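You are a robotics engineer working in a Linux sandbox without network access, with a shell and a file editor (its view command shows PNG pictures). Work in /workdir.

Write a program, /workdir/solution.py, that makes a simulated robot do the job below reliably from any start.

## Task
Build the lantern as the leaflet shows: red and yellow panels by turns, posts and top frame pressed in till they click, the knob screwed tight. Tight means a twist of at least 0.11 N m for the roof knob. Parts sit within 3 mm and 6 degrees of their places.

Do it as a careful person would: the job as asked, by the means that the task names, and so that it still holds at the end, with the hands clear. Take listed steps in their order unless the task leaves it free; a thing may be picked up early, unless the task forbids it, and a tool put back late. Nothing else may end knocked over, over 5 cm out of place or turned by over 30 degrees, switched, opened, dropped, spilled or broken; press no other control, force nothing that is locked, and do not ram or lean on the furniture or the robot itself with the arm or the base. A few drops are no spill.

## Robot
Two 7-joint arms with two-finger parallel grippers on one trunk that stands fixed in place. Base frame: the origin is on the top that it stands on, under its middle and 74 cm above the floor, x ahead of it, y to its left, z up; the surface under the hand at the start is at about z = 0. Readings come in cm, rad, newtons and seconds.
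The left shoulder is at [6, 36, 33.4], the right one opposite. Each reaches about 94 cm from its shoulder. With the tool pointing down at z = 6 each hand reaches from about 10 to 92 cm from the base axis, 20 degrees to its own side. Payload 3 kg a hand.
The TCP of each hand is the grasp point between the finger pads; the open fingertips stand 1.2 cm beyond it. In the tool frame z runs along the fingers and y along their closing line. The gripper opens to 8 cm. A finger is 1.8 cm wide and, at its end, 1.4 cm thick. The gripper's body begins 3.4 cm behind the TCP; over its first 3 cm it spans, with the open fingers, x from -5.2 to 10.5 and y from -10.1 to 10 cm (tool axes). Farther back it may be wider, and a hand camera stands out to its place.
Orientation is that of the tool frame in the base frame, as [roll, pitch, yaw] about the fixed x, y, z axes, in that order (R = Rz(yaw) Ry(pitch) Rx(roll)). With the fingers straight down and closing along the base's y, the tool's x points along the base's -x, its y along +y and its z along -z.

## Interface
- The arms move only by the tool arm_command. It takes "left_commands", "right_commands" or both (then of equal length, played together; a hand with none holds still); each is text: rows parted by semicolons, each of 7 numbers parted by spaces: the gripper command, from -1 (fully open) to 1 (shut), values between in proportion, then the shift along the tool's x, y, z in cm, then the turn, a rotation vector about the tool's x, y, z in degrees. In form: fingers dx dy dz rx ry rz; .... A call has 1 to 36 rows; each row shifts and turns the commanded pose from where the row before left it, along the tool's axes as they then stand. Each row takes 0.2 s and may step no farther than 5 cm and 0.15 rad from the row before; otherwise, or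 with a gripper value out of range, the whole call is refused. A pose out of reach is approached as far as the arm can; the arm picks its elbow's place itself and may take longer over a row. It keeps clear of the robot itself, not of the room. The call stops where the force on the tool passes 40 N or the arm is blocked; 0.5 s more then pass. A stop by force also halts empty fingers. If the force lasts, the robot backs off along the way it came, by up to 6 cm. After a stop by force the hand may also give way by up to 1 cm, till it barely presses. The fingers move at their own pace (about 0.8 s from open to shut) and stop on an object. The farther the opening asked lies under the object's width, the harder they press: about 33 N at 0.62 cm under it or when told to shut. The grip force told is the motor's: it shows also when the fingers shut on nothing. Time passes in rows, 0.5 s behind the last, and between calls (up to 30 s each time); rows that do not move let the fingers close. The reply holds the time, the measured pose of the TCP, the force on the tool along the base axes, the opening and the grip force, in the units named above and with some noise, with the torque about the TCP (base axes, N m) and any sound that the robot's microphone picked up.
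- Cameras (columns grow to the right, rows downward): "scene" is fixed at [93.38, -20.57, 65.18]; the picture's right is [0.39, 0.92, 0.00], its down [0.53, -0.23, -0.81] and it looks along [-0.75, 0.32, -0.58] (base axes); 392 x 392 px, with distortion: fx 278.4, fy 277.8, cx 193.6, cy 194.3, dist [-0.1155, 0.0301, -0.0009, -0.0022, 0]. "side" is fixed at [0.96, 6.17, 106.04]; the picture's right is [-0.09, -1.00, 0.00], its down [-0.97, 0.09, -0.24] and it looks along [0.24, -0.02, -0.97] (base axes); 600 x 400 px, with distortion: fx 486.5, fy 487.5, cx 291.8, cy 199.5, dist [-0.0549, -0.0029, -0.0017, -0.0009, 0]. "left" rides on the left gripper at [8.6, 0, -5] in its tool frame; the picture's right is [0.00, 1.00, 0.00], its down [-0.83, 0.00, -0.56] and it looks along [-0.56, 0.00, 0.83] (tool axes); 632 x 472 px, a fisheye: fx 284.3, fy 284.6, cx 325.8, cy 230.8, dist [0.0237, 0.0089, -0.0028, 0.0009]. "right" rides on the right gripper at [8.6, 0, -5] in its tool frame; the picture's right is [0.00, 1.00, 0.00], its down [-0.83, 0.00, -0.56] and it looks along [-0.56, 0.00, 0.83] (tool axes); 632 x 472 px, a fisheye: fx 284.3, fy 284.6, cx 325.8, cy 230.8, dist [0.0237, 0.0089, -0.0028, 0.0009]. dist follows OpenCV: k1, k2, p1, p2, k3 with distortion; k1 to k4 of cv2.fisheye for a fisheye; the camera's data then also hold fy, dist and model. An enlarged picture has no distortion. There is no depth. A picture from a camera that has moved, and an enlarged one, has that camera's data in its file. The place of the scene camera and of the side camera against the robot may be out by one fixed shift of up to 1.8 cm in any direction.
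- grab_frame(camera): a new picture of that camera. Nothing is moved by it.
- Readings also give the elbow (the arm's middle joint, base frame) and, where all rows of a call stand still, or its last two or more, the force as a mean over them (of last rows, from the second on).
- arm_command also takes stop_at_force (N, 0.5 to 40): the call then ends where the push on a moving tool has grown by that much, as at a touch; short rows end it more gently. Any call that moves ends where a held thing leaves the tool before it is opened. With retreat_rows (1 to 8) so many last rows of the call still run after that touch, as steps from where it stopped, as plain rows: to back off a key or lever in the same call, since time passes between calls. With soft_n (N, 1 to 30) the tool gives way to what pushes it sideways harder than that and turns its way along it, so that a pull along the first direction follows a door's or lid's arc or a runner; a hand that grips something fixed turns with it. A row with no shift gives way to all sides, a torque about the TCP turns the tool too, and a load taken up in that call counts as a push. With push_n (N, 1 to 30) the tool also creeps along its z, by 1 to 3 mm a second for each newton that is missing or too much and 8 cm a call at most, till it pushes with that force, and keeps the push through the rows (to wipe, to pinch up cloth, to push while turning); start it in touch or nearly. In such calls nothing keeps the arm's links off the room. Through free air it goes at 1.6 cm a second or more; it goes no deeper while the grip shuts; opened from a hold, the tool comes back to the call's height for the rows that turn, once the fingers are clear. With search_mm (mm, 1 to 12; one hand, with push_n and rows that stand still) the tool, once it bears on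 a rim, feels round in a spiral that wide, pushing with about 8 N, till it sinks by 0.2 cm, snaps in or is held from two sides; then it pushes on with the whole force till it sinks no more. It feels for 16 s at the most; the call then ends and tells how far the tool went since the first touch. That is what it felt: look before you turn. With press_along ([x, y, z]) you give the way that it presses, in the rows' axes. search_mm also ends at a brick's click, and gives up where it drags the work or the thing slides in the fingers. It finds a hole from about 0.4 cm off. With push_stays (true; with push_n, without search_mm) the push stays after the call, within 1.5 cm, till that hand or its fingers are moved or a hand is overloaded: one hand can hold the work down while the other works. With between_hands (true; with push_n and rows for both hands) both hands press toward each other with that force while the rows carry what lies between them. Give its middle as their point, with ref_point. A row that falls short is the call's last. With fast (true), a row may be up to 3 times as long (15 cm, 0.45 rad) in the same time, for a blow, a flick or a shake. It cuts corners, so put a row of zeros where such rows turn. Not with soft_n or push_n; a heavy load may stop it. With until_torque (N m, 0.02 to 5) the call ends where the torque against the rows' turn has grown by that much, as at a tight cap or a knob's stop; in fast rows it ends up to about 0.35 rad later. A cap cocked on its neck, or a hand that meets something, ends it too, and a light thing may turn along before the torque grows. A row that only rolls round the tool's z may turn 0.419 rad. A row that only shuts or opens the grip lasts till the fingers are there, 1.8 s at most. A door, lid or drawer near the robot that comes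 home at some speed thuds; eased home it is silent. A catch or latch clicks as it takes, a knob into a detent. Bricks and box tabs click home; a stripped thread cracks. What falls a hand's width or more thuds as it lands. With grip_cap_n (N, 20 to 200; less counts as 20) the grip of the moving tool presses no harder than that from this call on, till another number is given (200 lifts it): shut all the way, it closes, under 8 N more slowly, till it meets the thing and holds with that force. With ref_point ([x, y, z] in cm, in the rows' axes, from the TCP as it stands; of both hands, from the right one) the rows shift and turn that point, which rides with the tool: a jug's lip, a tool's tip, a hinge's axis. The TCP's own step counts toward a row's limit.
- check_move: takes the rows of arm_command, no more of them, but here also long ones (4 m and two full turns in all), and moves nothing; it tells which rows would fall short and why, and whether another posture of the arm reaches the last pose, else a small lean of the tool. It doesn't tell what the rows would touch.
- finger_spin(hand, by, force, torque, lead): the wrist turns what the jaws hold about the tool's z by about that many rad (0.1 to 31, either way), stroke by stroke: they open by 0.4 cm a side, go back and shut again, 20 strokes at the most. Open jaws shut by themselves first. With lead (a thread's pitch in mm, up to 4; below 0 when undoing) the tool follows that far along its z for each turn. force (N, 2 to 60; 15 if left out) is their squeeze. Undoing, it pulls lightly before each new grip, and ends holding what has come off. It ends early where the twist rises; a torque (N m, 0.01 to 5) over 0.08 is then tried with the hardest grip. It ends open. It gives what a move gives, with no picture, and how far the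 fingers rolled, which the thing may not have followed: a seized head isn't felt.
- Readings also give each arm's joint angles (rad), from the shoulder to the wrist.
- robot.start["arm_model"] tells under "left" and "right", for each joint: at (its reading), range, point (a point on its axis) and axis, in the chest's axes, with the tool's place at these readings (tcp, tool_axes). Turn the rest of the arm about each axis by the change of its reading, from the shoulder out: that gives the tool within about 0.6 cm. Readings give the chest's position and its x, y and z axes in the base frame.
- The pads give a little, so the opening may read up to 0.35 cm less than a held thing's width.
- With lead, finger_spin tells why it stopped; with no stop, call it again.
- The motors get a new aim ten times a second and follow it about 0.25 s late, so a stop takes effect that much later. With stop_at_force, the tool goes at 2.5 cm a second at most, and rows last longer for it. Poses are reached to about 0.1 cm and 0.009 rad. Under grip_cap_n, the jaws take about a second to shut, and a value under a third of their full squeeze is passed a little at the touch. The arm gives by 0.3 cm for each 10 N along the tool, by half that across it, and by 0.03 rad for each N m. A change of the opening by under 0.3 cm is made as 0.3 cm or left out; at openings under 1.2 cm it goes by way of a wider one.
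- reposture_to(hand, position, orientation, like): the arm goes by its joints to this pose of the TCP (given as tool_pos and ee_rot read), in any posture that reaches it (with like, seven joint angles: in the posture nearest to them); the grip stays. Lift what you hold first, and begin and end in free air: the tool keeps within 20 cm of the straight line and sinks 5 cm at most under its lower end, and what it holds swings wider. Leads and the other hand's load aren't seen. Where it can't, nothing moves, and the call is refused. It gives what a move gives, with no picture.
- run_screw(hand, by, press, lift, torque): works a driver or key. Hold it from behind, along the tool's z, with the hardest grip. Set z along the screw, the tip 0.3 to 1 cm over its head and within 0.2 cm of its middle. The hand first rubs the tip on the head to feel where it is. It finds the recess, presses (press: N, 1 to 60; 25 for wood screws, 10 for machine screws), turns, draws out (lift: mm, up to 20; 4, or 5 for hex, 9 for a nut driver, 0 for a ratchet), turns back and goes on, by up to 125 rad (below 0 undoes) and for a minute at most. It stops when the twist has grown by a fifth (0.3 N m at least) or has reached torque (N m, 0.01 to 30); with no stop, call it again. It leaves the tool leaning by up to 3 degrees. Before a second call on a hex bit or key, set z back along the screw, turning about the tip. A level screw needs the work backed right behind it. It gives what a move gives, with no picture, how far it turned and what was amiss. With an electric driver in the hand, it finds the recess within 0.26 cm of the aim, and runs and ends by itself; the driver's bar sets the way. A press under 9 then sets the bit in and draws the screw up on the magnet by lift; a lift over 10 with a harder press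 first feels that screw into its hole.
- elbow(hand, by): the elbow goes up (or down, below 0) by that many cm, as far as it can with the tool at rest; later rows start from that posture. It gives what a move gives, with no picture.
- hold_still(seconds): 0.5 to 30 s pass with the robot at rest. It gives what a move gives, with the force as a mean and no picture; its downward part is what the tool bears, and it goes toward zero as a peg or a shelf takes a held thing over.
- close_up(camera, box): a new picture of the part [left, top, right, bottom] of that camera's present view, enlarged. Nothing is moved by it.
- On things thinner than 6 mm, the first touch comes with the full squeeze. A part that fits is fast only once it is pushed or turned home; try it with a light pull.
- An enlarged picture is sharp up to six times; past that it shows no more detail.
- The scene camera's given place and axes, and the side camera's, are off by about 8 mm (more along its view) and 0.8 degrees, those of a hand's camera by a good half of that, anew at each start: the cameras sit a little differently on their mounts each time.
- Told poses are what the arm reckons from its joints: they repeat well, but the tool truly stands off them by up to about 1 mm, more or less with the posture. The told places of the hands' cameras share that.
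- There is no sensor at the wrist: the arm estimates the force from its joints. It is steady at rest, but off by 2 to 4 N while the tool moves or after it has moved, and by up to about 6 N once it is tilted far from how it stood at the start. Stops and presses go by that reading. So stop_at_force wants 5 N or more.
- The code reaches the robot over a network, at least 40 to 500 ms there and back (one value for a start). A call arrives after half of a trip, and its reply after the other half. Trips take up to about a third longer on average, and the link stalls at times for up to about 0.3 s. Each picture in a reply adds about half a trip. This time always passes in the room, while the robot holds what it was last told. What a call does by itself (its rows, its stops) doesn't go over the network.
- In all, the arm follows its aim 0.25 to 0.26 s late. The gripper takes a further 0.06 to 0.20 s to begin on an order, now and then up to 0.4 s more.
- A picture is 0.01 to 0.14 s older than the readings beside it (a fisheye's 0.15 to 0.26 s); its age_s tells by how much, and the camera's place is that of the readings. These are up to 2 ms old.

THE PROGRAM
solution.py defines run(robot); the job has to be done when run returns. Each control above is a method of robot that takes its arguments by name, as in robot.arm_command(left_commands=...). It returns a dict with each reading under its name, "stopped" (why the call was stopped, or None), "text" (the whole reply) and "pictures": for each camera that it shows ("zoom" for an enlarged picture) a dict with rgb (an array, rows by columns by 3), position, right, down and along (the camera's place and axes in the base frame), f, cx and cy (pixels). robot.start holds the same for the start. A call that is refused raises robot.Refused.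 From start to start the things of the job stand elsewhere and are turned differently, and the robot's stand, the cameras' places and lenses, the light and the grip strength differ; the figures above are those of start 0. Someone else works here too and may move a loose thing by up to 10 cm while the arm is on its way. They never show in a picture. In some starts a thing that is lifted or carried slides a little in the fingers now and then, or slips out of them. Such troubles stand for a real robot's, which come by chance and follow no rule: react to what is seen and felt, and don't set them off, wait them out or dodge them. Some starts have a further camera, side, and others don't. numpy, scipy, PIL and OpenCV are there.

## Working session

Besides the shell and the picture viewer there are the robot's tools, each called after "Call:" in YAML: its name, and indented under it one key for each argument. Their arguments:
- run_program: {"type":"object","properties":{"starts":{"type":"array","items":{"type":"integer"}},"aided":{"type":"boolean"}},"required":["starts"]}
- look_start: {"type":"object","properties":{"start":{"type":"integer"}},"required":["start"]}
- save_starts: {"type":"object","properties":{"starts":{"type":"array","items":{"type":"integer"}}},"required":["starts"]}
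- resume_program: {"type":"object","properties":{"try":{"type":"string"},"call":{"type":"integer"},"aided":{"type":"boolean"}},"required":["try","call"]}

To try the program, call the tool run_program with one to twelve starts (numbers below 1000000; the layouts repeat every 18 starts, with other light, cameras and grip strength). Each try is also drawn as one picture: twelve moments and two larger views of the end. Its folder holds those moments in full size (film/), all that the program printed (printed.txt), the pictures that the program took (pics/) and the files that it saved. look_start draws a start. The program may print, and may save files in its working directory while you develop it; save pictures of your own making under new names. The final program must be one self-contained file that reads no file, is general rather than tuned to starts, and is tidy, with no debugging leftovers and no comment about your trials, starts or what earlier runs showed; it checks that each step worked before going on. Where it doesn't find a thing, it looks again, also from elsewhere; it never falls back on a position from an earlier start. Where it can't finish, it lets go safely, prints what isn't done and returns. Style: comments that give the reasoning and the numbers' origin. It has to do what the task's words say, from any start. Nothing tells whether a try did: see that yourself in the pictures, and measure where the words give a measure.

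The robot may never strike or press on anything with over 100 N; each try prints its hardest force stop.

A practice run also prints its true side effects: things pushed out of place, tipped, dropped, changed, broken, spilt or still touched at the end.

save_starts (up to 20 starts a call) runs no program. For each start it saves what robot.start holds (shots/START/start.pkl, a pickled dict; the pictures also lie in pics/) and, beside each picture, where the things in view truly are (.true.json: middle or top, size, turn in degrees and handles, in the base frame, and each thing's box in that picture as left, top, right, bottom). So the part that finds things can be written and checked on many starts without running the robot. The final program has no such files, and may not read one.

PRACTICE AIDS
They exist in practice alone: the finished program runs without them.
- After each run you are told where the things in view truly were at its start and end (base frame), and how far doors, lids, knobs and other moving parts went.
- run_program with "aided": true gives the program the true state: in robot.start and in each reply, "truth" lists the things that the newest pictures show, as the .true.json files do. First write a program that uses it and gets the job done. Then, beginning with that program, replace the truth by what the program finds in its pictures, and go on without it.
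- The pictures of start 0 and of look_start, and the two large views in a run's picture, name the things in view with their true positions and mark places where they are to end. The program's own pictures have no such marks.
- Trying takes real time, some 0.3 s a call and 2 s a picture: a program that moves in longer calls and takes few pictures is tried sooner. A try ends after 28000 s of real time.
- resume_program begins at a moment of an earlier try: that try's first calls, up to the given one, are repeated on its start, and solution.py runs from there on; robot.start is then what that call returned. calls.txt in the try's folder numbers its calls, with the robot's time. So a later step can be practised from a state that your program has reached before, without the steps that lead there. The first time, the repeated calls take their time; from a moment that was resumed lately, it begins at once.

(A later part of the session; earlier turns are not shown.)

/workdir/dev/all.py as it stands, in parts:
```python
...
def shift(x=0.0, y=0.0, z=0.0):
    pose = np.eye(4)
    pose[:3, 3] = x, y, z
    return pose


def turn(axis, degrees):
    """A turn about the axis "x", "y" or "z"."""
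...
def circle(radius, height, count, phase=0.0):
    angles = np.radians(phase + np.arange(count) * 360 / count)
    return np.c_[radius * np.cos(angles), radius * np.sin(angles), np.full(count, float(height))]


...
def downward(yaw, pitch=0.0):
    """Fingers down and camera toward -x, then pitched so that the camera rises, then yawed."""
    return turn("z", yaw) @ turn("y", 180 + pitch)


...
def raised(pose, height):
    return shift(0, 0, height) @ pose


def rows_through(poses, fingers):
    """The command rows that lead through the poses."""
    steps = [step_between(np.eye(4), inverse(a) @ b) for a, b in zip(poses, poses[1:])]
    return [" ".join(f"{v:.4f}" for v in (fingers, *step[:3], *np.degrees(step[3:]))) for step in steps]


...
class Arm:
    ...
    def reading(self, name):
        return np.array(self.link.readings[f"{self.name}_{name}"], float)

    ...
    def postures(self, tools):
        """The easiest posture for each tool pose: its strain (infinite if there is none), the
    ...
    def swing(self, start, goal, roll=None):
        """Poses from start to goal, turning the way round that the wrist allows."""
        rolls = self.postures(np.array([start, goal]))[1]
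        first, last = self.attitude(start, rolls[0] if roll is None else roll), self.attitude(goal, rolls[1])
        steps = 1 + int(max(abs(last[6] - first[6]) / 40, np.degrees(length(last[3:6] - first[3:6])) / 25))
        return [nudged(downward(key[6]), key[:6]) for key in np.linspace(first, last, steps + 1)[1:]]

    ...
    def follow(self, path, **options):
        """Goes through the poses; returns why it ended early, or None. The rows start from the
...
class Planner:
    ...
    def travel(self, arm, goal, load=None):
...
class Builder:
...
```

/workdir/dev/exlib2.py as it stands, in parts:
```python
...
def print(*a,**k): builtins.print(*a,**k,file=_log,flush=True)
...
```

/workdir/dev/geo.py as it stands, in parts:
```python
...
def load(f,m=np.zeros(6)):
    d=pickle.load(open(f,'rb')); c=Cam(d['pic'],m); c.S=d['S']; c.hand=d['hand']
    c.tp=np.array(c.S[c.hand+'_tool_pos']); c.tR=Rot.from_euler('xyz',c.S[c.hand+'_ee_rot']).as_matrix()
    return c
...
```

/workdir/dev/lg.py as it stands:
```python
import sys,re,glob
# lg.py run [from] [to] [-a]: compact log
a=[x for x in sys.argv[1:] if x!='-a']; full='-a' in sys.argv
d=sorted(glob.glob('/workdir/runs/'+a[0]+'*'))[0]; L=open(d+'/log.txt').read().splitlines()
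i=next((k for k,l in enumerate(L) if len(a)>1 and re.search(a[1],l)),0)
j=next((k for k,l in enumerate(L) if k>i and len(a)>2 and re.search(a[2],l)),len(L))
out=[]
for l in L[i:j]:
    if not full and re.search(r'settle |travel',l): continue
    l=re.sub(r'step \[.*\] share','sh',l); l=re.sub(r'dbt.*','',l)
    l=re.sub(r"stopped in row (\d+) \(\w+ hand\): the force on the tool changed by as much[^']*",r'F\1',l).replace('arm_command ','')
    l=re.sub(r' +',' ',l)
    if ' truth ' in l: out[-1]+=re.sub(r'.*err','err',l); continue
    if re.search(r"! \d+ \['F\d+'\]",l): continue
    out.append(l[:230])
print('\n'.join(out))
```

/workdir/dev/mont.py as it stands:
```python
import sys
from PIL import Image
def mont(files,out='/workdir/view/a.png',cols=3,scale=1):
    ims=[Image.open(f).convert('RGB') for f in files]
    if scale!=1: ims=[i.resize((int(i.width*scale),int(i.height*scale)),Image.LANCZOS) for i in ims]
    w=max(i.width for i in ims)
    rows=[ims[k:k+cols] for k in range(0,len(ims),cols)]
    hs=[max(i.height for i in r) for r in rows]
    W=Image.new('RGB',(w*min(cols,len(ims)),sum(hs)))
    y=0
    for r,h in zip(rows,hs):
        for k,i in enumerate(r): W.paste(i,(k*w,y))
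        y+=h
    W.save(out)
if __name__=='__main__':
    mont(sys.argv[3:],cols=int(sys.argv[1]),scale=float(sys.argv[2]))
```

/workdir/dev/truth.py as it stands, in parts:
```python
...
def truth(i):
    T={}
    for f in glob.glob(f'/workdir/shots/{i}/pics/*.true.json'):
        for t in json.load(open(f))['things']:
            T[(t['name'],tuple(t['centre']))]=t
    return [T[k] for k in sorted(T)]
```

Call:
run_program:
  starts: [16,0]
  aided: true

```text
start 16: the program ran to its end; ended at 656 s after 440 calls; force stops 0; side effects: none; picture: runs/026_start16/film.png
truly, at the start (base frame, cm): lantern base middle [39.0, 0.0, 1.2], turned -90.0 degrees; candle holder middle [25.4, -2.7, 1.4], turned -48.0 degrees; battery candle middle [14.7, 24.1, 3.5], turned 100.0 degrees; fish panel middle [26.7, 35.2, 6.1], turned -88.0 degrees; blossom panel middle [35.3, 35.5, 6.1], turned -88.0 degrees; fish panel middle [30.9, 35.3, 6.1], turned -88.0 degrees; blossom panel middle [39.5, 35.6, 6.1], turned -88.0 degrees; fish panel middle [43.7, 35.7, 6.1], turned -88.0 degrees; blossom panel middle [47.7, 35.8, 6.1], turned -88.0 degrees; lantern roof middle [42.0, -21.1, 2.9], turned -91.0 degrees; lantern post middle [27.8, -35.2, 6.7], turned -91.0 degrees; lantern post middle [32.0, -35.2, 6.7], turned -91.0 degrees; lantern post middle [36.2, -35.3, 6.7], turned -91.0 degrees; lantern post middle [40.4, -35.4, 6.7], turned -91.0 degrees; lantern post middle [44.6, -35.5, 6.7], turned -91.0 degrees; lantern post middle [48.8, -35.5, 6.7], turned -91.0 degrees
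truly, at the end (base frame, cm): lantern base middle [38.9, -0.2, 1.2], turned -91.0 degrees; candle holder middle [38.8, -0.2, 2.6], turned -29.0 degrees; battery candle middle [38.7, -0.2, 5.0], turned -19.0 degrees; fish panel middle [26.7, 35.2, 6.1], turned -88.0 degrees; blossom panel middle [35.4, 35.5, 6.1], turned -88.0 degrees; fish panel middle [30.9, 35.3, 6.1], turned -88.0 degrees; blossom panel middle [39.5, 35.6, 6.1], turned -88.0 degrees; fish panel middle [33.6, -0.1, 6.7], turned -90.0 degrees; blossom panel middle [47.7, 35.8, 6.1], turned -88.0 degrees; lantern roof middle [42.0, -21.1, 2.9], turned -91.0 degrees; lantern post middle [44.1, 2.7, 7.3], turned -15.0 degrees; lantern post middle [39.0, 5.8, 7.3], turned 31.0 degrees; lantern post middle [44.0, -3.3, 7.3], turned 134.0 degrees; lantern post middle [33.7, 2.9, 7.3], turned 149.0 degrees; lantern post middle [38.8, -6.2, 7.3], turned -50.0 degrees; lantern post middle [33.6, -3.1, 7.3], turned 163.0 degrees
Trying again: the red panel hasn't stayed in its place.
Trying again: no way to take the red panel.
Stopped, as the red panel can't be found. Not put in: red panel, red panel, red panel, yellow panel, yellow panel, yellow panel, top frame, roof, knob.

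start 0: the program ran to its end; ended at 532 s after 1015 calls; force stops 0; side effects: none; picture: runs/026_start0/film.png
truly, at the start (base frame, cm): lantern base middle [31.3, 5.1, 1.2], turned -92.0 degrees; candle holder middle [0.1, 24.0, 1.4], turned 71.0 degrees; battery candle middle [10.7, 21.0, 3.5], turned 17.0 degrees; fish panel middle [19.4, 40.5, 6.1], turned -90.0 degrees; blossom panel middle [28.0, 40.5, 6.1], turned -90.0 degrees; fish panel middle [23.6, 40.5, 6.1], turned -90.0 degrees; blossom panel middle [32.2, 40.5, 6.1], turned -90.0 degrees; fish panel middle [36.4, 40.5, 6.1], turned -90.0 degrees; blossom panel middle [40.4, 40.5, 6.1], turned -90.0 degrees; lantern roof middle [31.5, -16.3, 2.9], turned -90.0 degrees; lantern post middle [17.6, -30.6, 6.7], turned -90.0 degrees; lantern post middle [21.8, -30.6, 6.7], turned -90.0 degrees; lantern post middle [26.0, -30.6, 6.7], turned -90.0 degrees; lantern post middle [30.2, -30.6, 6.7], turned -90.0 degrees; lantern post middle [34.4, -30.6, 6.7], turned -90.0 degrees; lantern post middle [38.6, -30.5, 6.7], turned -90.0 degrees
truly, at the end (base frame, cm): lantern base middle [31.3, 5.1, 1.2], turned -92.0 degrees; candle holder middle [0.1, 24.0, 1.4], turned 71.0 degrees; battery candle middle [10.7, 21.0, 3.5], turned 17.0 degrees; fish panel middle [19.4, 40.5, 6.1], turned -90.0 degrees; blossom panel middle [28.0, 40.5, 6.1], turned -90.0 degrees; fish panel middle [23.6, 40.5, 6.1], turned -90.0 degrees; blossom panel middle [32.2, 40.5, 6.1], turned -90.0 degrees; fish panel middle [36.4, 40.5, 6.1], turned -90.0 degrees; blossom panel middle [40.4, 40.5, 6.1], turned -90.0 degrees; lantern roof middle [31.5, -16.3, 2.9], turned -90.0 degrees; lantern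 post middle [17.6, -30.6, 6.7], turned -90.0 degrees; lantern post middle [21.8, -30.6, 6.7], turned -90.0 degrees; lantern post middle [26.0, -30.6, 6.7], turned -90.0 degrees; lantern post middle [30.2, -30.6, 6.7], turned -90.0 degrees; lantern post middle [34.4, -30.6, 6.7], turned -90.0 degrees; lantern post middle [38.6, -30.5, 6.7], turned -90.0 degrees
Trying again: no way to take the candle holder.
Trying again: no way to take the candle holder.
Trying again: no way to take the candle holder.
Trying again: no way to take the candle holder.
Trying again: no way to take the candle holder.
Trying again: no way to take the candle holder.
Trying again: no way to take the candle holder.
Trying again: no way to take the candle holder.
Trying again: no way to take the candle holder.
Trying again: no way to take the candle holder.
Stopped, as the candle holder couldn't be put in. Not put in: candle holder, candle, post, post, post, post, post, post, red panel, red panel, red panel, yellow panel, yellow panel, yellow panel, top frame, roof, knob.
```

```bash
cd /workdir; stat -c '%y %n' runs/026*/solution.py runs/026*/log.txt runs/026*/fit001.jpg; python3 dev/lg.py 026_start16 '===== red' | head -30; tail -1 runs/026_start16/log.txt; python3 dev/lg.py 026_start0 '===== candle h' | cut -c1-260| head -54; tail -1 runs/026_start0/log.txt
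```

```text
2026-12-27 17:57:17.045430188 +0000 runs/026_start0/solution.py
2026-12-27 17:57:16.717651309 +0000 runs/026_start16/solution.py
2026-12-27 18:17:27.426243700 +0000 runs/026_start0/log.txt
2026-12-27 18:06:54.562272122 +0000 runs/026_start16/log.txt
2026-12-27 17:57:56.382604720 +0000 runs/026_start0/fit001.jpg
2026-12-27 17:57:53.511841281 +0000 runs/026_start16/fit001.jpg
 385 ===== red panel (43.38 35.60 0.60 T0.0 y92.2) 457.5 call 308
 386 WAY 0.8 left (43.38 35.60 10.30 t0.0 h92 y-88) -> (33.72 -0.21 10.93 t0.1 h88 y-91) True 0.3
 390 fit#41 red panel (43.69 35.67 0.58 T1.6 y91.3) sh 0.96 n50 err [ 0.14 -0.03 -0.02] tilt 1 yaw -88.0
 395 gripped red panel 0.26 [-0.001 -0. -0.091]
 402 fit#42 red panel hold (29.77 -0.15 14.68 T0.4 y88.3) sh 1.00 n56 err [ 0.15 -0.08 0.08] tilt 0 yaw -91.0
 403 fit#43 lantern (38.97 -0.27 0.02 T0.1 y29.0) sh 0.81 n666 
 404 lean [] [([38.9, -0.2, 1.2], -91.0)]
 412 touch 0.985 [ 0.024 -0.041] [0. 0.6 0.7]
 416 pressed -0.015 [ 0.024 -0.051] [0.8 1.6 2.3] 6
 422 fit#44 red panel (33.76 -0.26 1.26 T3.6 y89.0) sh 0.24 n13 err [-0.19 -0.16 0.05] tilt 0 yaw -90.0
 425 fit#45 red panel (33.76 -0.19 1.22 T1.7 y89.1) sh 0.43 n23 err [ 0. -0.08 0.01] tilt 0 yaw -90.0
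 425 SETBACK the red panel hasn't stayed in its place
 425 ===== red panel (33.78 -0.18 1.23 T0.1 y89.0) 495.8 call 336
 429 inspect red panel (40.03 -7.34 0.00 T0.0 y-2.8) 0.188
 437 inspect red panel (31.97 3.19 0.00 T0.0 y104.7) 0.442
 438 fit#46 red panel (32.03 2.79 -0.02 T0.3 y116.7) sh 0.39 n22 err [-1.65 -0.12 -1.82] tilt 0 yaw 149.0
 438 fit#47 red panel (31.87 2.87 12.10 t0.2 h99 y116) sh 0.36 n26 err [-1.83 -0.04 -0.7 ] tilt 0 yaw 149.0
 438 fit#48 red panel (33.32 1.75 12.93 t22.8 h-31 y116) sh 0.28 n25 err [-2.21 -0.06 0.56] tilt 0 yaw 149.0
 458 search red panel (32.88 -0.03 0.00 T0.0 y74.7) 0.365
 464 inspect red panel (40.24 -6.05 0.15 t90.0 h149 y14) 0.188
 471 inspect red panel (32.01 0.69 0.00 T0.0 y65.8) 0.301
 472 fit#49 red panel (32.46 1.11 -0.03 T0.5 y68.2) sh 0.62 n33 err [-1.13 1.17 -1.23] tilt 0 yaw -90.0
 472 fit#50 red panel (32.46 1.24 12.07 t0.2 h135 y63) sh 0.62 n37 err [-1.13 1.33 -0.13] tilt 0 yaw -90.0
 473 fit#51 red panel (33.02 0.48 12.28 t13.5 h-60 y52) sh 0.44 n30 err [-1.32 -1.31 -0.37] tilt 0 yaw 149.0
 473 SETBACK no way to take the red panel
 473 ===== red panel (32.46 1.24 12.07 t0.2 h135 y63) 547.6 call 374
 477 inspect red panel (31.61 2.43 0.15 t90.0 h-136 y89) 0.188
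 483 inspect red panel (50.61 19.00 0.75 t90.0 h17 y-118) 0.281
 485 fit#52 red panel (50.19 19.11 0.73 t90.0 h13 y77) sh 0.11 n6 err [ 5.84 12.04 -6.57] tilt 0 yaw 31.0
 485 fit#53 red panel (38.51 16.21 0.75 t90.0 h-149 y170) sh 0.25 n16 err [ 4.24 13.22 -6.55] tilt 0 yaw 31.0
 577 travel right (32.00 -64.00 38.00 t0.0 h135 y-45) [ 0.06  -0.06   0.     0.001  0.002  0.   ] None
 80 ===== candle holder (0.51 24.18 0.00 T0.0 y14.6) 101.3 call 64
 91 inspect candle holder (0.00 23.95 0.00 T0.0 y-3.4) 0.909
 100 inspect candle holder (0.13 23.94 0.00 T0.0 y-0.9) 0.941
 102 fit#9 candle holder (0.16 24.01 -0.04 T0.2 y4.0) sh 0.84 n178 err [ 0.06 0. -0.04] tilt 0 yaw 71.0
 102 fit#10 candle holder (0.17 24.01 2.81 t0.1 h168 y4) sh 0.92 n140 err [0.08 0.01 0.01] tilt 0 yaw 71.0
 103 way? 9.0 left (0.15 24.00 3.71 t40.2 h-116 y64) -> (31.32 5.16 4.95 t40.0 h-2 y178) 11 left hand would fall short: row 10, 11, 12, 13 (row 10: the arm would meet the robot's body; short by 21.8 cm and 0.0 rad; another posture
 105 way? 9.8 left (0.15 24.00 3.88 t40.2 h-116 y64) -> (31.33 5.16 5.13 t40.0 h-32 y148) 11 left hand would fall short: row 10, 11, 12, 13 (row 10: the arm would meet the robot's body; short by 21.6 cm and 0.0 rad; another postur
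 108 way? 10.5 left (0.15 24.00 3.06 t50.2 h-116 y-116) -> (31.33 5.15 4.30 t50.0 h-107 y-107) 7 left hand would fall short: row 6, 7, 8, 9 (row 6: the arm would meet the robot's body; short by 19.5 cm and 0.0 rad; another posture
 110 way? 12.3 left (0.15 24.00 3.88 t40.1 h-101 y79) -> (31.33 5.16 5.12 t40.0 h-32 y148) 11 left hand would fall short: row 10, 11, 12, 13 (row 10: the arm would meet the robot's body; short by 18.0 cm and 0.0 rad; another postu
 113 way? 12.4 left (0.15 24.00 2.66 t50.2 h-116 y-116) -> (31.33 5.15 3.90 t50.0 h58 y58) 7 left hand would fall short: row 6, 7, 8, 9 (row 6: the arm would meet the robot's body; short by 19.6 cm and 0.0 rad; another posture of 
 115 way? 13.5 left (0.15 24.00 3.71 t40.1 h-101 y79) -> (31.33 5.16 4.95 t40.0 h-2 y178) 11 left hand would fall short: row 10, 11, 12, 13 (row 10: the arm would meet the robot's body; short by 18.1 cm and 0.0 rad; another postur
 118 way? 18.5 left (0.16 24.00 1.62 t50.2 h-116 y-116) -> (46.00 54.00 1.66 t50.0 h-0 y-0) 7 left hand would fall short: row 6, 7, 8, 9 (row 6: the arm would meet the robot's body; short by 20.2 cm and 0.0 rad; another posture of
 120 way? 20.9 left (0.16 24.00 1.88 t30.2 h-131 y49) -> (46.00 54.00 1.92 t30.0 h30 y-150) 7 left hand would fall short: row 6, 7, 8, 9 (row 6: joint 4, 7 at its end (1 is at the shoulder); short by 36.3 cm and 0.0 rad; another p
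 122 way? 111.8 left (0.15 24.00 3.71 t40.2 h-116 y64) -> (31.33 5.16 4.95 t40.0 h-32 y148) 11 left hand would fall short: row 10, 11, 12, 13 (row 10: the arm would meet the robot's body; short by 21.8 cm and 0.0 rad; another post
 125 way? 111.9 left (0.15 24.00 3.06 t50.2 h-116 y-116) -> (31.33 5.15 4.30 t50.0 h58 y58) 7 left hand would fall short: row 6, 7, 8, 9 (row 6: the arm would meet the robot's body; short by 19.5 cm and 0.0 rad; another posture of
 127 way? 112.6 left (0.15 24.00 3.88 t40.2 h-116 y64) -> (31.33 5.16 5.13 t40.0 h-17 y163) 11 left hand would fall short: row 10, 11, 12, 13 (row 10: the arm would meet the robot's body; short by 21.6 cm and 0.0 rad; another post
 130 way? 113.9 left (0.15 24.00 2.66 t50.2 h-116 y-116) -> (31.33 5.15 3.90 t50.0 h-107 y-107) 7 left hand would fall short: row 6, 7, 8, 9 (row 6: the arm would meet the robot's body; short by 19.6 cm and 0.0 rad; another postur
 132 way? 114.4 left (0.15 24.00 3.88 t40.1 h-101 y79) -> (31.33 5.16 5.12 t40.0 h-17 y163) 11 left hand would fall short: row 10, 11, 12, 13 (row 10: the arm would meet the robot's body; short by 18.0 cm and 0.0 rad; another post
 135 way? 115.6 left (0.15 24.00 3.71 t40.1 h-101 y79) -> (31.33 5.16 4.95 t40.0 h-32 y148) 11 left hand would fall short: row 10, 11, 12, 13 (row 10: the arm would meet the robot's body; short by 18.1 cm and 0.0 rad; another post
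 137 way? 119.9 left (0.16 24.00 1.62 t50.2 h-116 y-116) -> (46.00 54.00 1.66 t50.0 h-15 y-15) 7 left hand would fall short: row 6, 7, 8, 9 (row 6: the arm would meet the robot's body; short by 20.2 cm and 0.0 rad; another posture
 138 way? 122.3 left (0.16 24.00 1.88 t30.2 h-131 y49) -> (46.00 54.00 1.92 t30.0 h45 y-135) 7 left hand would fall short: row 6, 7, 8, 9 (row 6: joint 4, 7 at its end (1 is at the shoulder); short by 36.3 cm and 0.0 rad; another 
 140 way? 213.4 left (0.15 24.00 3.06 t50.2 h-116 y-116) -> (31.33 5.15 4.30 t50.0 h-77 y-77) 7 left hand would fall short: row 6, 7, 8, 9 (row 6: the arm would meet the robot's body; short by 19.5 cm and 0.0 rad; another posture 
 143 way? 214.6 left (0.15 24.00 3.71 t40.2 h-116 y64) -> (31.32 5.15 4.95 t40.0 h28 y-152) 11 left hand would fall short: row 10, 11, 12, 13 (row 10: the arm would meet the robot's body; short by 21.8 cm and 0.0 rad; another post
 145 way? 215.4 left (0.15 24.00 3.88 t40.2 h-116 y64) -> (31.33 5.16 5.13 t40.0 h-2 y178) 11 left hand would fall short: row 10, 11, 12, 13 (row 10: the arm would meet the robot's body; short by 21.6 cm and 0.0 rad; another postu
 148 way? 215.4 left (0.15 24.00 2.66 t50.2 h-116 y-116) -> (31.33 5.15 3.90 t50.0 h-77 y-77) 7 left hand would fall short: row 6, 7, 8, 9 (row 6: the arm would meet the robot's body; short by 19.6 cm and 0.0 rad; another posture 
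 149 way? 216.5 left (0.15 24.00 3.88 t40.1 h-101 y79) -> (31.33 5.16 5.12 t40.0 h-2 y178) 11 left hand would fall short: row 10, 11, 12, 13 (row 10: the arm would meet the robot's body; short by 18.0 cm and 0.0 rad; another postu
 151 way? 217.7 left (0.15 24.00 3.71 t40.1 h-101 y79) -> (31.32 5.16 4.95 t40.0 h28 y-152) 11 left hand would fall short: row 10, 11, 12, 13 (row 10: the arm would meet the robot's body; short by 18.1 cm and 0.0 rad; another post
 154 way? 221.3 left (0.16 24.00 1.62 t50.2 h-116 y-116) -> (46.00 54.00 1.66 t50.0 h45 y45) 7 left hand would fall short: row 6, 7, 8, 9 (row 6: the arm would meet the robot's body; short by 20.2 cm and 0.0 rad; another posture o
 155 way? 223.7 left (0.16 24.00 1.88 t30.2 h-131 y49) -> (46.00 54.00 1.92 t30.0 h15 y-165) 7 left hand would fall short: row 6, 7, 8, 9 (row 6: joint 4, 7 at its end (1 is at the shoulder); short by 36.3 cm and 0.0 rad; another 
 158 way? 314.8 left (0.15 24.00 3.06 t50.2 h-116 y-116) -> (31.33 5.15 4.30 t50.0 h-62 y-62) 7 left hand would fall short: row 6, 7, 8, 9 (row 6: the arm would meet the robot's body; short by 19.5 cm and 0.0 rad; another posture 
 160 way? 317.1 left (0.15 24.00 2.66 t50.2 h-116 y-116) -> (31.33 5.15 3.90 t50.0 h28 y28) 7 left hand would fall short: row 6, 7, 8, 9 (row 6: the arm would meet the robot's body; short by 19.6 cm and 0.0 rad; another posture of
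 162 way? 317.3 left (0.15 24.00 3.88 t40.1 h-101 y79) -> (31.33 5.16 5.12 t40.0 h13 y-167) 11 left hand would fall short: row 10, 11, 12, 13 (row 10: the arm would meet the robot's body; short by 18.0 cm and 0.0 rad; another post
 164 way? 318.1 left (0.15 24.00 3.71 t40.2 h-116 y64) -> (31.33 5.16 4.95 t40.0 h-17 y163) 11 left hand would fall short: row 10, 11, 12, 13 (row 10: the arm would meet the robot's body; short by 21.8 cm and 0.0 rad; another post
 166 way? 318.9 left (0.15 24.00 3.88 t40.2 h-116 y64) -> (31.33 5.15 5.13 t40.0 h13 y-167) 11 left hand would fall short: row 10, 11, 12, 13 (row 10: the arm would meet the robot's body; short by 21.6 cm and 0.0 rad; another post
 169 way? 319.9 left (0.15 24.00 3.71 t40.1 h-101 y79) -> (31.33 5.16 4.95 t40.0 h-17 y163) 11 left hand would fall short: row 10, 11, 12, 13 (row 10: the arm would meet the robot's body; short by 18.1 cm and 0.0 rad; another post
 171 way? 322.7 left (0.16 24.00 1.62 t50.2 h-116 y-116) -> (46.00 54.00 1.66 t50.0 h15 y15) 7 left hand would fall short: row 6, 7, 8, 9 (row 6: the arm would meet the robot's body; short by 20.2 cm and 0.0 rad; another posture o
 173 way? 325.1 left (0.16 24.00 1.88 t30.2 h-131 y49) -> (46.00 54.00 1.92 t30.0 h60 y-120) 7 left hand would fall short: row 6, 7, 8, 9 (row 6: joint 4, 7 at its end (1 is at the shoulder); short by 36.3 cm and 0.0 rad; another 
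 174 way? 420.6 left (0.15 24.00 2.66 t50.2 h-116 y-116) -> (46.00 54.00 2.70 t50.0 h-0 y-0) 7 left hand would fall short: row 6, 7, 8, 9 (row 6: the arm would meet the robot's body; short by 19.6 cm and 0.0 rad; another posture o
 176 way? 421.6 left (0.15 24.00 3.06 t50.2 h-116 y-116) -> (46.00 54.00 3.10 t50.0 h-0 y-0) 7 left hand would fall short: row 6, 7, 8, 9 (row 6: the arm would meet the robot's body; short by 19.5 cm and 0.0 rad; another posture o
 179 way? 425.4 left (0.15 24.00 3.88 t40.1 h-101 y79) -> (46.00 54.00 3.92 t40.0 h30 y-150) 11 left hand would fall short: row 10, 11, 12, 13 (row 10: the arm would meet the robot's body; short by 18.0 cm and 0.0 rad; another pos
 182 way? 427.0 left (0.15 24.00 3.88 t40.2 h-116 y64) -> (46.00 54.00 3.93 t40.0 h30 y-150) 11 left hand would fall short: row 10, 11, 12, 13 (row 10: the arm would meet the robot's body; short by 21.6 cm and 0.0 rad; another pos
 184 way? 521.3 left (0.15 24.00 2.66 t50.2 h-116 y-116) -> (46.00 54.00 2.70 t50.0 h-15 y-15) 7 left hand would fall short: row 6, 7, 8, 9 (row 6: the arm would meet the robot's body; short by 19.6 cm and 0.0 rad; another posture
 186 way? 522.3 left (0.15 24.00 3.06 t50.2 h-116 y-116) -> (46.00 54.00 3.10 t50.0 h-15 y-15) 7 left hand would fall short: row 6, 7, 8, 9 (row 6: the arm would meet the robot's body; short by 19.5 cm and 0.0 rad; another posture
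 188 way? 526.1 left (0.15 24.00 3.88 t40.1 h-101 y79) -> (46.00 54.00 3.92 t40.0 h45 y-135) 11 left hand would fall short: row 10, 11, 12, 13 (row 10: the arm would meet the robot's body; short by 18.0 cm and 0.0 rad; another pos
 191 way? 527.7 left (0.15 24.00 3.88 t40.2 h-116 y64) -> (46.00 54.00 3.93 t40.0 h45 y-135) 11 left hand would fall short: row 10, 11, 12, 13 (row 10: the arm would meet the robot's body; short by 21.6 cm and 0.0 rad; another pos
 192 SETBACK no way to take the candle holder
 192 ===== candle holder (0.16 24.01 -0.04 T0.2 y4.0) 131.3 call 158
 200 inspect candle holder (0.07 23.93 0.00 T0.0 y-1.7) 0.904
 209 inspect candle holder (0.10 23.91 0.00 T0.0 y-1.1) 0.94
 210 fit#11 candle holder (0.17 23.97 -0.04 T0.2 y-3.7) sh 0.83 n176 err [ 0.06 -0.03 -0.04] tilt 0 yaw 71.0
 210 fit#12 candle holder (0.18 23.98 2.82 t0.1 h148 y-4) sh 0.89 n136 err [ 0.08 -0.02 0.02] tilt 0 yaw 71.0
 212 way? 8.8 left (0.16 23.97 3.71 t40.1 h-109 y71) -> (31.33 5.16 4.95 t40.0 h-2 y178) 11 left hand would fall short: row 10, 11, 12, 13 (row 10: the arm would meet the robot's body; short by 18.6 cm and 0.0 rad; another posture
 214 way? 9.6 left (0.16 23.97 3.87 t40.1 h-109 y71) -> (31.33 5.16 5.12 t40.0 h-32 y148) 11 left hand would fall short: row 10, 11, 12, 13 (row 10: the arm would meet the robot's body; short by 18.5 cm and 0.0 rad; another postur
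 216 way? 10.4 left (0.16 23.97 3.06 t50.1 h-124 y-124) -> (31.33 5.15 4.30 t50.0 h-107 y-107) 7 left hand would fall short: row 6, 7, 8, 9, 10, 11, 12 (row 6: the arm would meet the robot's body; short by 20.2 cm and 0.0 rad; ano
1210 travel left (32.00 64.00 38.00 t0.0 h-135 y45) [ 0.02   0.02  -0.1   -0.002 -0.     0.002] None
```

```bash
cd /workdir; python3 dev/mont.py 3 0.9 runs/026_start16/fit04{4,5}.jpg runs/026_start0/pics/000_side.png runs/026_start0/film/03*.png runs/026_start0/pics/000_scene.png; grep -m3 "way?" runs/026_start0/log.txt | cut -c1-400
```

```text
 103  way? 9.0 left (0.15 24.00 3.71 t40.2 h-116 y64) -> (31.32 5.16 4.95 t40.0 h-2 y178) 11 left hand would fall short: row 10, 11, 12, 13 (row 10: the arm would meet the robot's body; short by 21.8 cm and 0.0 rad; another posture of the arm reaches the last pos
 105  way? 9.8 left (0.15 24.00 3.88 t40.2 h-116 y64) -> (31.33 5.16 5.13 t40.0 h-32 y148) 11 left hand would fall short: row 10, 11, 12, 13 (row 10: the arm would meet the robot's body; short by 21.6 cm and 0.0 rad; another posture of the arm reaches the last pos
 108  way? 10.5 left (0.15 24.00 3.06 t50.2 h-116 y-116) -> (31.33 5.15 4.30 t50.0 h-107 y-107) 7 left hand would fall short: row 6, 7, 8, 9 (row 6: the arm would meet the robot's body; short by 19.5 cm and 0.0 rad; another posture of the arm reaches the last pose)
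```

View /workdir/view/a.png

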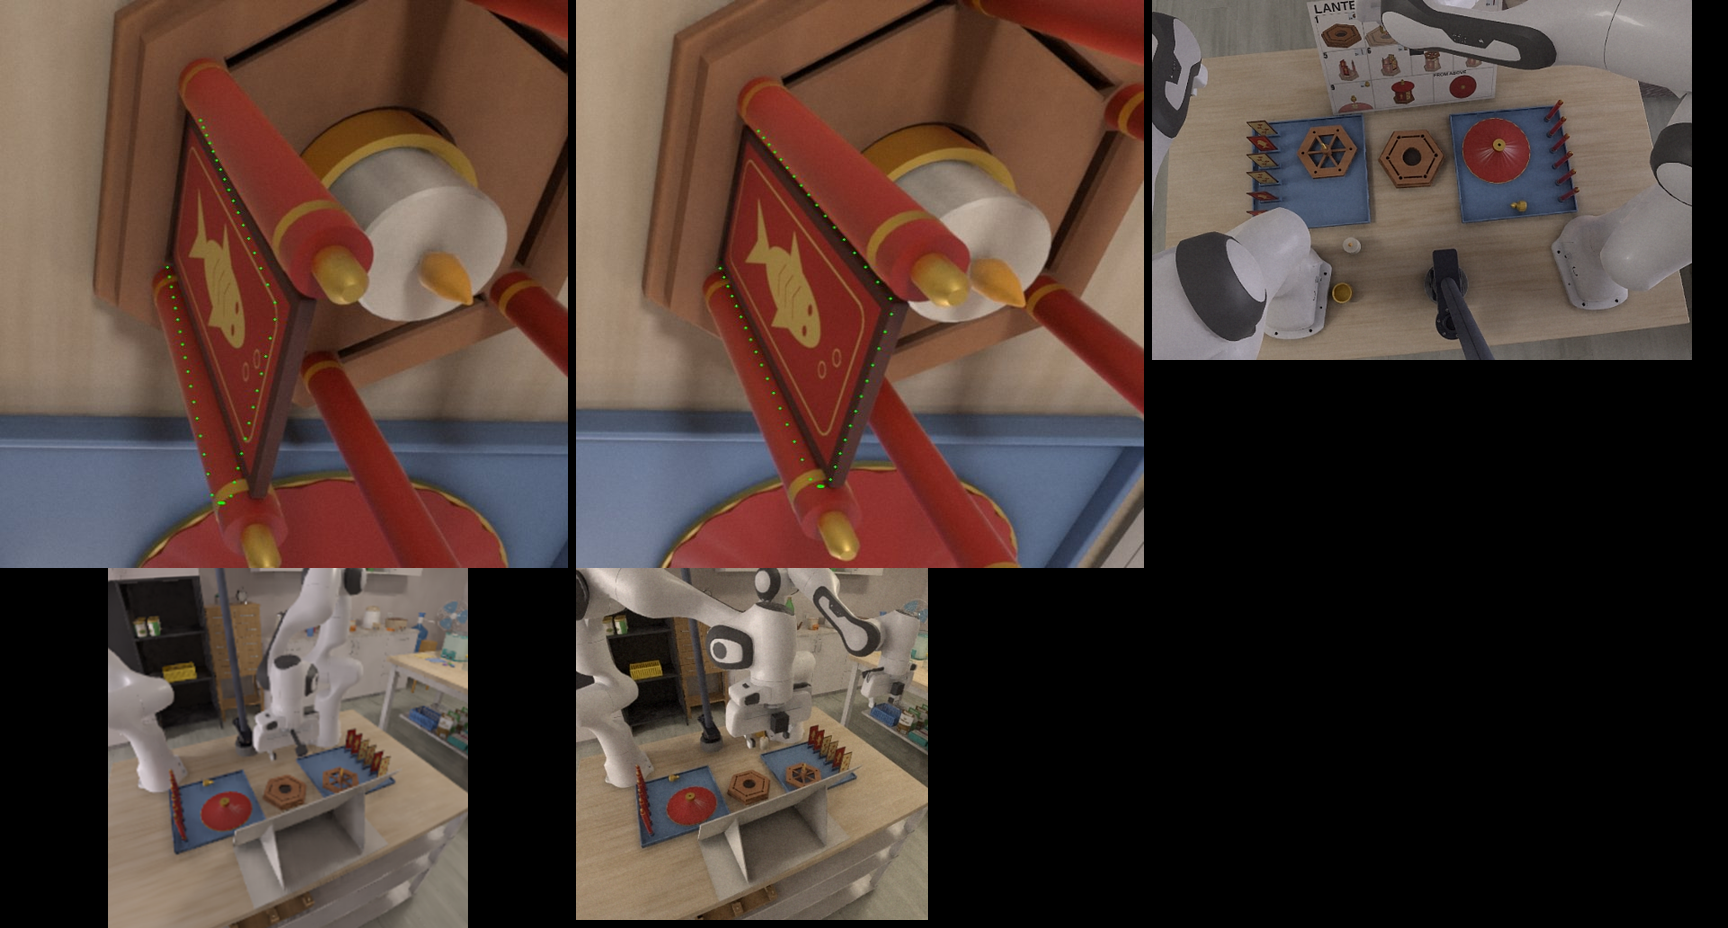

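```bash
cd /workdir; wc dev/probe1.txt; head -30 dev/probe1.txt | cut -c1-200; python3 - <<'E'
import pickle
TR=pickle.load(open('/workdir/dev/truth.pkl','rb')); W=pickle.load(open('/workdir/dev/worlds.pkl','rb'))
import numpy as np
for l in range(18):
    t=TR[l]; w=dict(W[l])
    ps=sorted([o['centre'][:2] for o in t['lantern post']]); pn=sorted([o['centre'][:2]+[o['name'][0]] for k in ('fish panel','blossom panel') for o in t[k]])
    print(l,'base',t['lantern base'][0]['centre'][:2],'holder',t['candle holder'][0]['centre'][:2],'candle',t['battery candle'][0]['centre'][:2],'knob',w['knob'][:2,3].round(1),'post',ps[0],'panel',pn[0],''.join(p[2] for p in pn))
E
```

```text
  82  803 3504 dev/probe1.txt
go left [40, 40, 30]   [39.94, 39.97, 29.94] [3.14, 0.0, 2.094] F [-0.8, -0.5, -0.5] w 7.99 0.0 None 2.2 []
go right [40, -36, 30]   [39.89, -36.0, 29.97] [3.141, 0.003, -2.089] F [-0.6, 1.9, -0.4] w 7.99 0.0 None 4.7 []
   [39.98, -36.02, 29.94] [3.141, 0.0, -2.094] F [-0.6, 1.8, -0.5] w 3.0 0.1 None 6.1 []
right [17.5, -31.5, 10.6] camera up cols lean -90..90
15 b- b- b- b- b- b- b- 
30 j- b- b- b- j- j- b- 
45 j- b- j- j- OK b- b- 
60 j- j- b- b- OK b- b- 
80 b- b- b- OK OK b- b- 
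19.761488914489746
right [17.5, -31.5, 10.6] camera low cols lean -90..90
15 b- b- b- b- b- b- b- 
30 j- b- b- b- b- b- b- 
45 j- b- b- b- OK b- b- 
60 j- b- b- b- OK b- b- 
80 b- b- b- OK OK b- b- 
24.06506085395813
   [39.98, -36.02, 29.94] [3.141, 0.0, -2.094] F [-0.5, 1.8, -0.4] w 3.0 0.0 None 16.5 []
right [17.5, -41.5, 10.6] camera up cols lean -90..90
15 j- j- b- b- b- b- b- 
30 j- b- j- b- b- b- b- 
45 b- OK OK OK j- b- b- 
60 b- OK OK OK b- b- b- 
80 b- OK OK OK b- b- j- 
16.56315851211548
right [17.5, -41.5, 10.6] camera low cols lean -90..90
15 j- j+ b+ b+ b- b- j- 
30 j- j- b- b- b- b- j- 
45 b- OK OK OK b- b- j- 
60 b- OK OK OK b- b- j- 
0 base [31.3, 5.1] holder [0.1, 24.0] candle [10.7, 21.0] knob [ 16.6 -21.1] post [17.6, -30.6] panel [19.4, 40.5, 'f'] ffbbfb
1 base [41.2, 0.1] holder [26.5, 2.2] candle [17.7, 4.0] knob [ 19.9 -19.8] post [27.5, -36.5] panel [28.3, 37.6, 'f'] ffbbfb
2 base [36.3, 0.5] holder [14.5, 10.1] candle [19.2, 1.2] knob [ 20.3 -25.2] post [20.6, -35.2] panel [24.4, 35.5, 'f'] ffbbfb
3 base [33.5, -0.4] holder [9.5, -3.6] candle [46.9, 44.3] knob [ 22. -24.] post [22.5, -36.5] panel [23.0, 35.3, 'f'] ffbbfb
4 base [39.3, -10.6] holder [25.1, -6.9] candle [12.1, 11.4] knob [ 22.  -36.9] post [27.5, -46.5] panel [29.4, 25.5, 'f'] ffbbfb
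5 base [38.5, -10.5] holder [23.2, -9.7] candle [18.2, 15.1] knob [ 20.1 -36.2] post [27.2, -46.1] panel [28.3, 27.2, 'f'] ffbbfb
6 base [35.8, 0.6] holder [60.6, 40.7] candle [13.2, 25.3] knob [ 21.2 -26.9] post [22.4, -36.2] panel [24.4, 35.5, 'f'] ffbbfb
7 base [33.1, -4.9] holder [23.5, 42.8] candle [16.8, -5.2] knob [ 12.7 -23.4] post [22.5, -41.5] panel [24.4, 30.5, 'f'] ffbbfb
8 base [33.8, 6.5] holder [10.4, 22.1] candle [26.6, 27.6] knob [ 10.8 -10.7] post [22.5, -31.5] panel [23.4, 40.5, 'f'] ffbbfb
9 base [27.5, 5.7] holder [9.4, 20.1] candle [12.9, -0.9] knob [ 17.3 -19.3] post [17.5, -31.5] panel [19.4, 40.5, 'f'] ffbbfb
10 base [30.5, 4.4] holder [32.1, 52.2] candle [57.4, 30.0] knob [  5.7 -12.8] post [17.5, -31.5] panel [19.4, 40.5, 'f'] ffbbfb
11 base [36.5, 5.5] holder [20.2, 13.4] candle [18.7, 40.3] knob [17.4 -8.9] post [27.5, -31.5] panel [29.4, 40.5, 'f'] ffbbfb
12 base [32.5, -0.9] holder [5.0, 8.2] candle [20.5, 5.9] knob [ 13.7 -12.6] post [22.5, -36.5] panel [23.8, 37.8, 'f'] ffbbfb
13 base [39.4, -6.1] holder [18.2, 17.8] candle [20.0, -1.0] knob [ 16.4 -21. ] post [27.5, -41.5] panel [29.4, 30.5, 'f'] ffbbfb
14 base [35.4, -10.0] holder [57.1, 15.3] candle [12.1, 8.0] knob [  4.9 -21.7] post [22.5, -46.5] panel [24.4, 25.5, 'f'] ffbbfb
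15 base [36.5, -4.8] holder [30.0, 17.2] candle [14.5, -0.6] knob [ 15.2 -25.3] post [27.5, -41.5] panel [29.4, 30.5, 'f'] ffbbfb
16 base [39.0, 0.0] holder [25.4, -2.7] candle [14.7, 24.1] knob [ 26.2 -25.1] post [27.8, -35.2] panel [26.7, 35.2, 'f'] ffbbfb
17 base [27.8, -5.6] holder [42.5, 37.6] candle [0.2, 11.6] knob [ 16.3 -30.2] post [17.5, -41.5] panel [19.4, 30.4, 'f'] ffbbfb
```

```bash
cd /workdir; cat > /tmp/probe.py <<'E'
def run(robot):
    b=Builder(robot); L,R=b.arms; P=b.planner; out=[]
    rng=np.random.default_rng(1)
    for arm,other in ((L,R),(R,L)):
        other.follow([raised(other.pose,5)]); P.travel(other, shift(32, 64*other.side, 38) @ downward(45*other.side))
        P.travel(arm, shift(42,18*arm.side,30)@downward(-30*arm.side))
        n=0
        while n<(230 if arm is L else 110):
            what=rng.choice(["own","own","mast"]) if arm is L else rng.choice(["other","other","mast"])
            c={"own":(6,36),"other":(6,36),"mast":(0,0)}[what]
            br={"own":rng.uniform(-110,40),"other":rng.uniform(-100,0),"mast":rng.uniform(-30,90)*arm.side}[what]
            z=rng.choice([3,3,8,14,22,30]); lean=rng.choice([0,0,15,30,45,60]); ld=br+rng.uniform(-70,70)
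            d=circle(1,0,1,br)[0]
            ori=turn("z",ld)@turn("y",lean)@turn("z",rng.uniform(-180,180))@downward(0)
            B=shift(*c,z)@ori; A=shift(*(30*d))@B
            if what=="own" and br<-60: A=shift(*(21*d))@B
            F=shift(max(A[0,3],30),A[1,3] if A[0,3]>15 else 16*np.sign(A[1,3]),z)@ori
            if not np.isfinite(arm.postures(np.array([A,F]))[0]).all(): continue
            path=[*arm.swing(arm.pose,F,arm.reading("joint angles")[6]),A,B]
            try: t=robot.check_move(**{arm.name+"_commands":";".join(rows_through([arm.pose,*path],-1))})["text"]
            except robot.Refused as e: t="refused "+str(e)
            out.append((arm.name,what,A,B,len(path),t)); n+=1
            _pickle.dump(out,open("probe.pkl","wb"))
    print(out[0][-1])
E
python3 dev/build.py /tmp/probe.py
```

```text
1946 lines
```

Call:
run_program:
  starts: [0]
  aided: true

```text
start 0: the program ran to its end; ended at 77 s after 350 calls; force stops 0; side effects: none; picture: runs/027_start0/film.png
truly, at the start (base frame, cm): lantern base middle [31.3, 5.1, 1.2], turned -92.0 degrees; candle holder middle [0.1, 24.0, 1.4], turned 71.0 degrees; battery candle middle [10.7, 21.0, 3.5], turned 17.0 degrees; fish panel middle [19.4, 40.5, 6.1], turned -90.0 degrees; blossom panel middle [28.0, 40.5, 6.1], turned -90.0 degrees; fish panel middle [23.6, 40.5, 6.1], turned -90.0 degrees; blossom panel middle [32.2, 40.5, 6.1], turned -90.0 degrees; fish panel middle [36.4, 40.5, 6.1], turned -90.0 degrees; blossom panel middle [40.4, 40.5, 6.1], turned -90.0 degrees; lantern roof middle [31.5, -16.3, 2.9], turned -90.0 degrees; lantern post middle [17.6, -30.6, 6.7], turned -90.0 degrees; lantern post middle [21.8, -30.6, 6.7], turned -90.0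 degrees; lantern post middle [26.0, -30.6, 6.7], turned -90.0 degrees; lantern post middle [30.2, -30.6, 6.7], turned -90.0 degrees; lantern post middle [34.4, -30.6, 6.7], turned -90.0 degrees; lantern post middle [38.6, -30.5, 6.7], turned -90.0 degrees
truly, at the end (base frame, cm): lantern base middle [31.3, 5.1, 1.2], turned -92.0 degrees; candle holder middle [0.1, 24.0, 1.4], turned 71.0 degrees; battery candle middle [10.7, 21.0, 3.5], turned 17.0 degrees; fish panel middle [19.4, 40.5, 6.1], turned -90.0 degrees; blossom panel middle [28.0, 40.5, 6.1], turned -90.0 degrees; fish panel middle [23.6, 40.5, 6.1], turned -90.0 degrees; blossom panel middle [32.2, 40.5, 6.1], turned -90.0 degrees; fish panel middle [36.4, 40.5, 6.1], turned -90.0 degrees; blossom panel middle [40.4, 40.5, 6.1], turned -90.0 degrees; lantern roof middle [31.5, -16.3, 2.9], turned -90.0 degrees; lantern post middle [17.6, -30.6, 6.7], turned -90.0 degrees; lantern post middle [21.8, -30.6, 6.7], turned -90.0 degrees; lantern post middle [26.0, -30.6, 6.7], turned -90.0 degrees; lantern post middle [30.2, -30.6, 6.7], turned -90.0 degrees; lantern post middle [34.4, -30.6, 6.7], turned -90.0 degrees; lantern post middle [38.6, -30.5, 6.7], turned -90.0 degrees
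left hand would fall short: row 7 (row 7: joint 4 at its end (1 is at the shoulder); short by 26.0 cm and 0.0 rad; no clear posture reaches the last pose from here)
```

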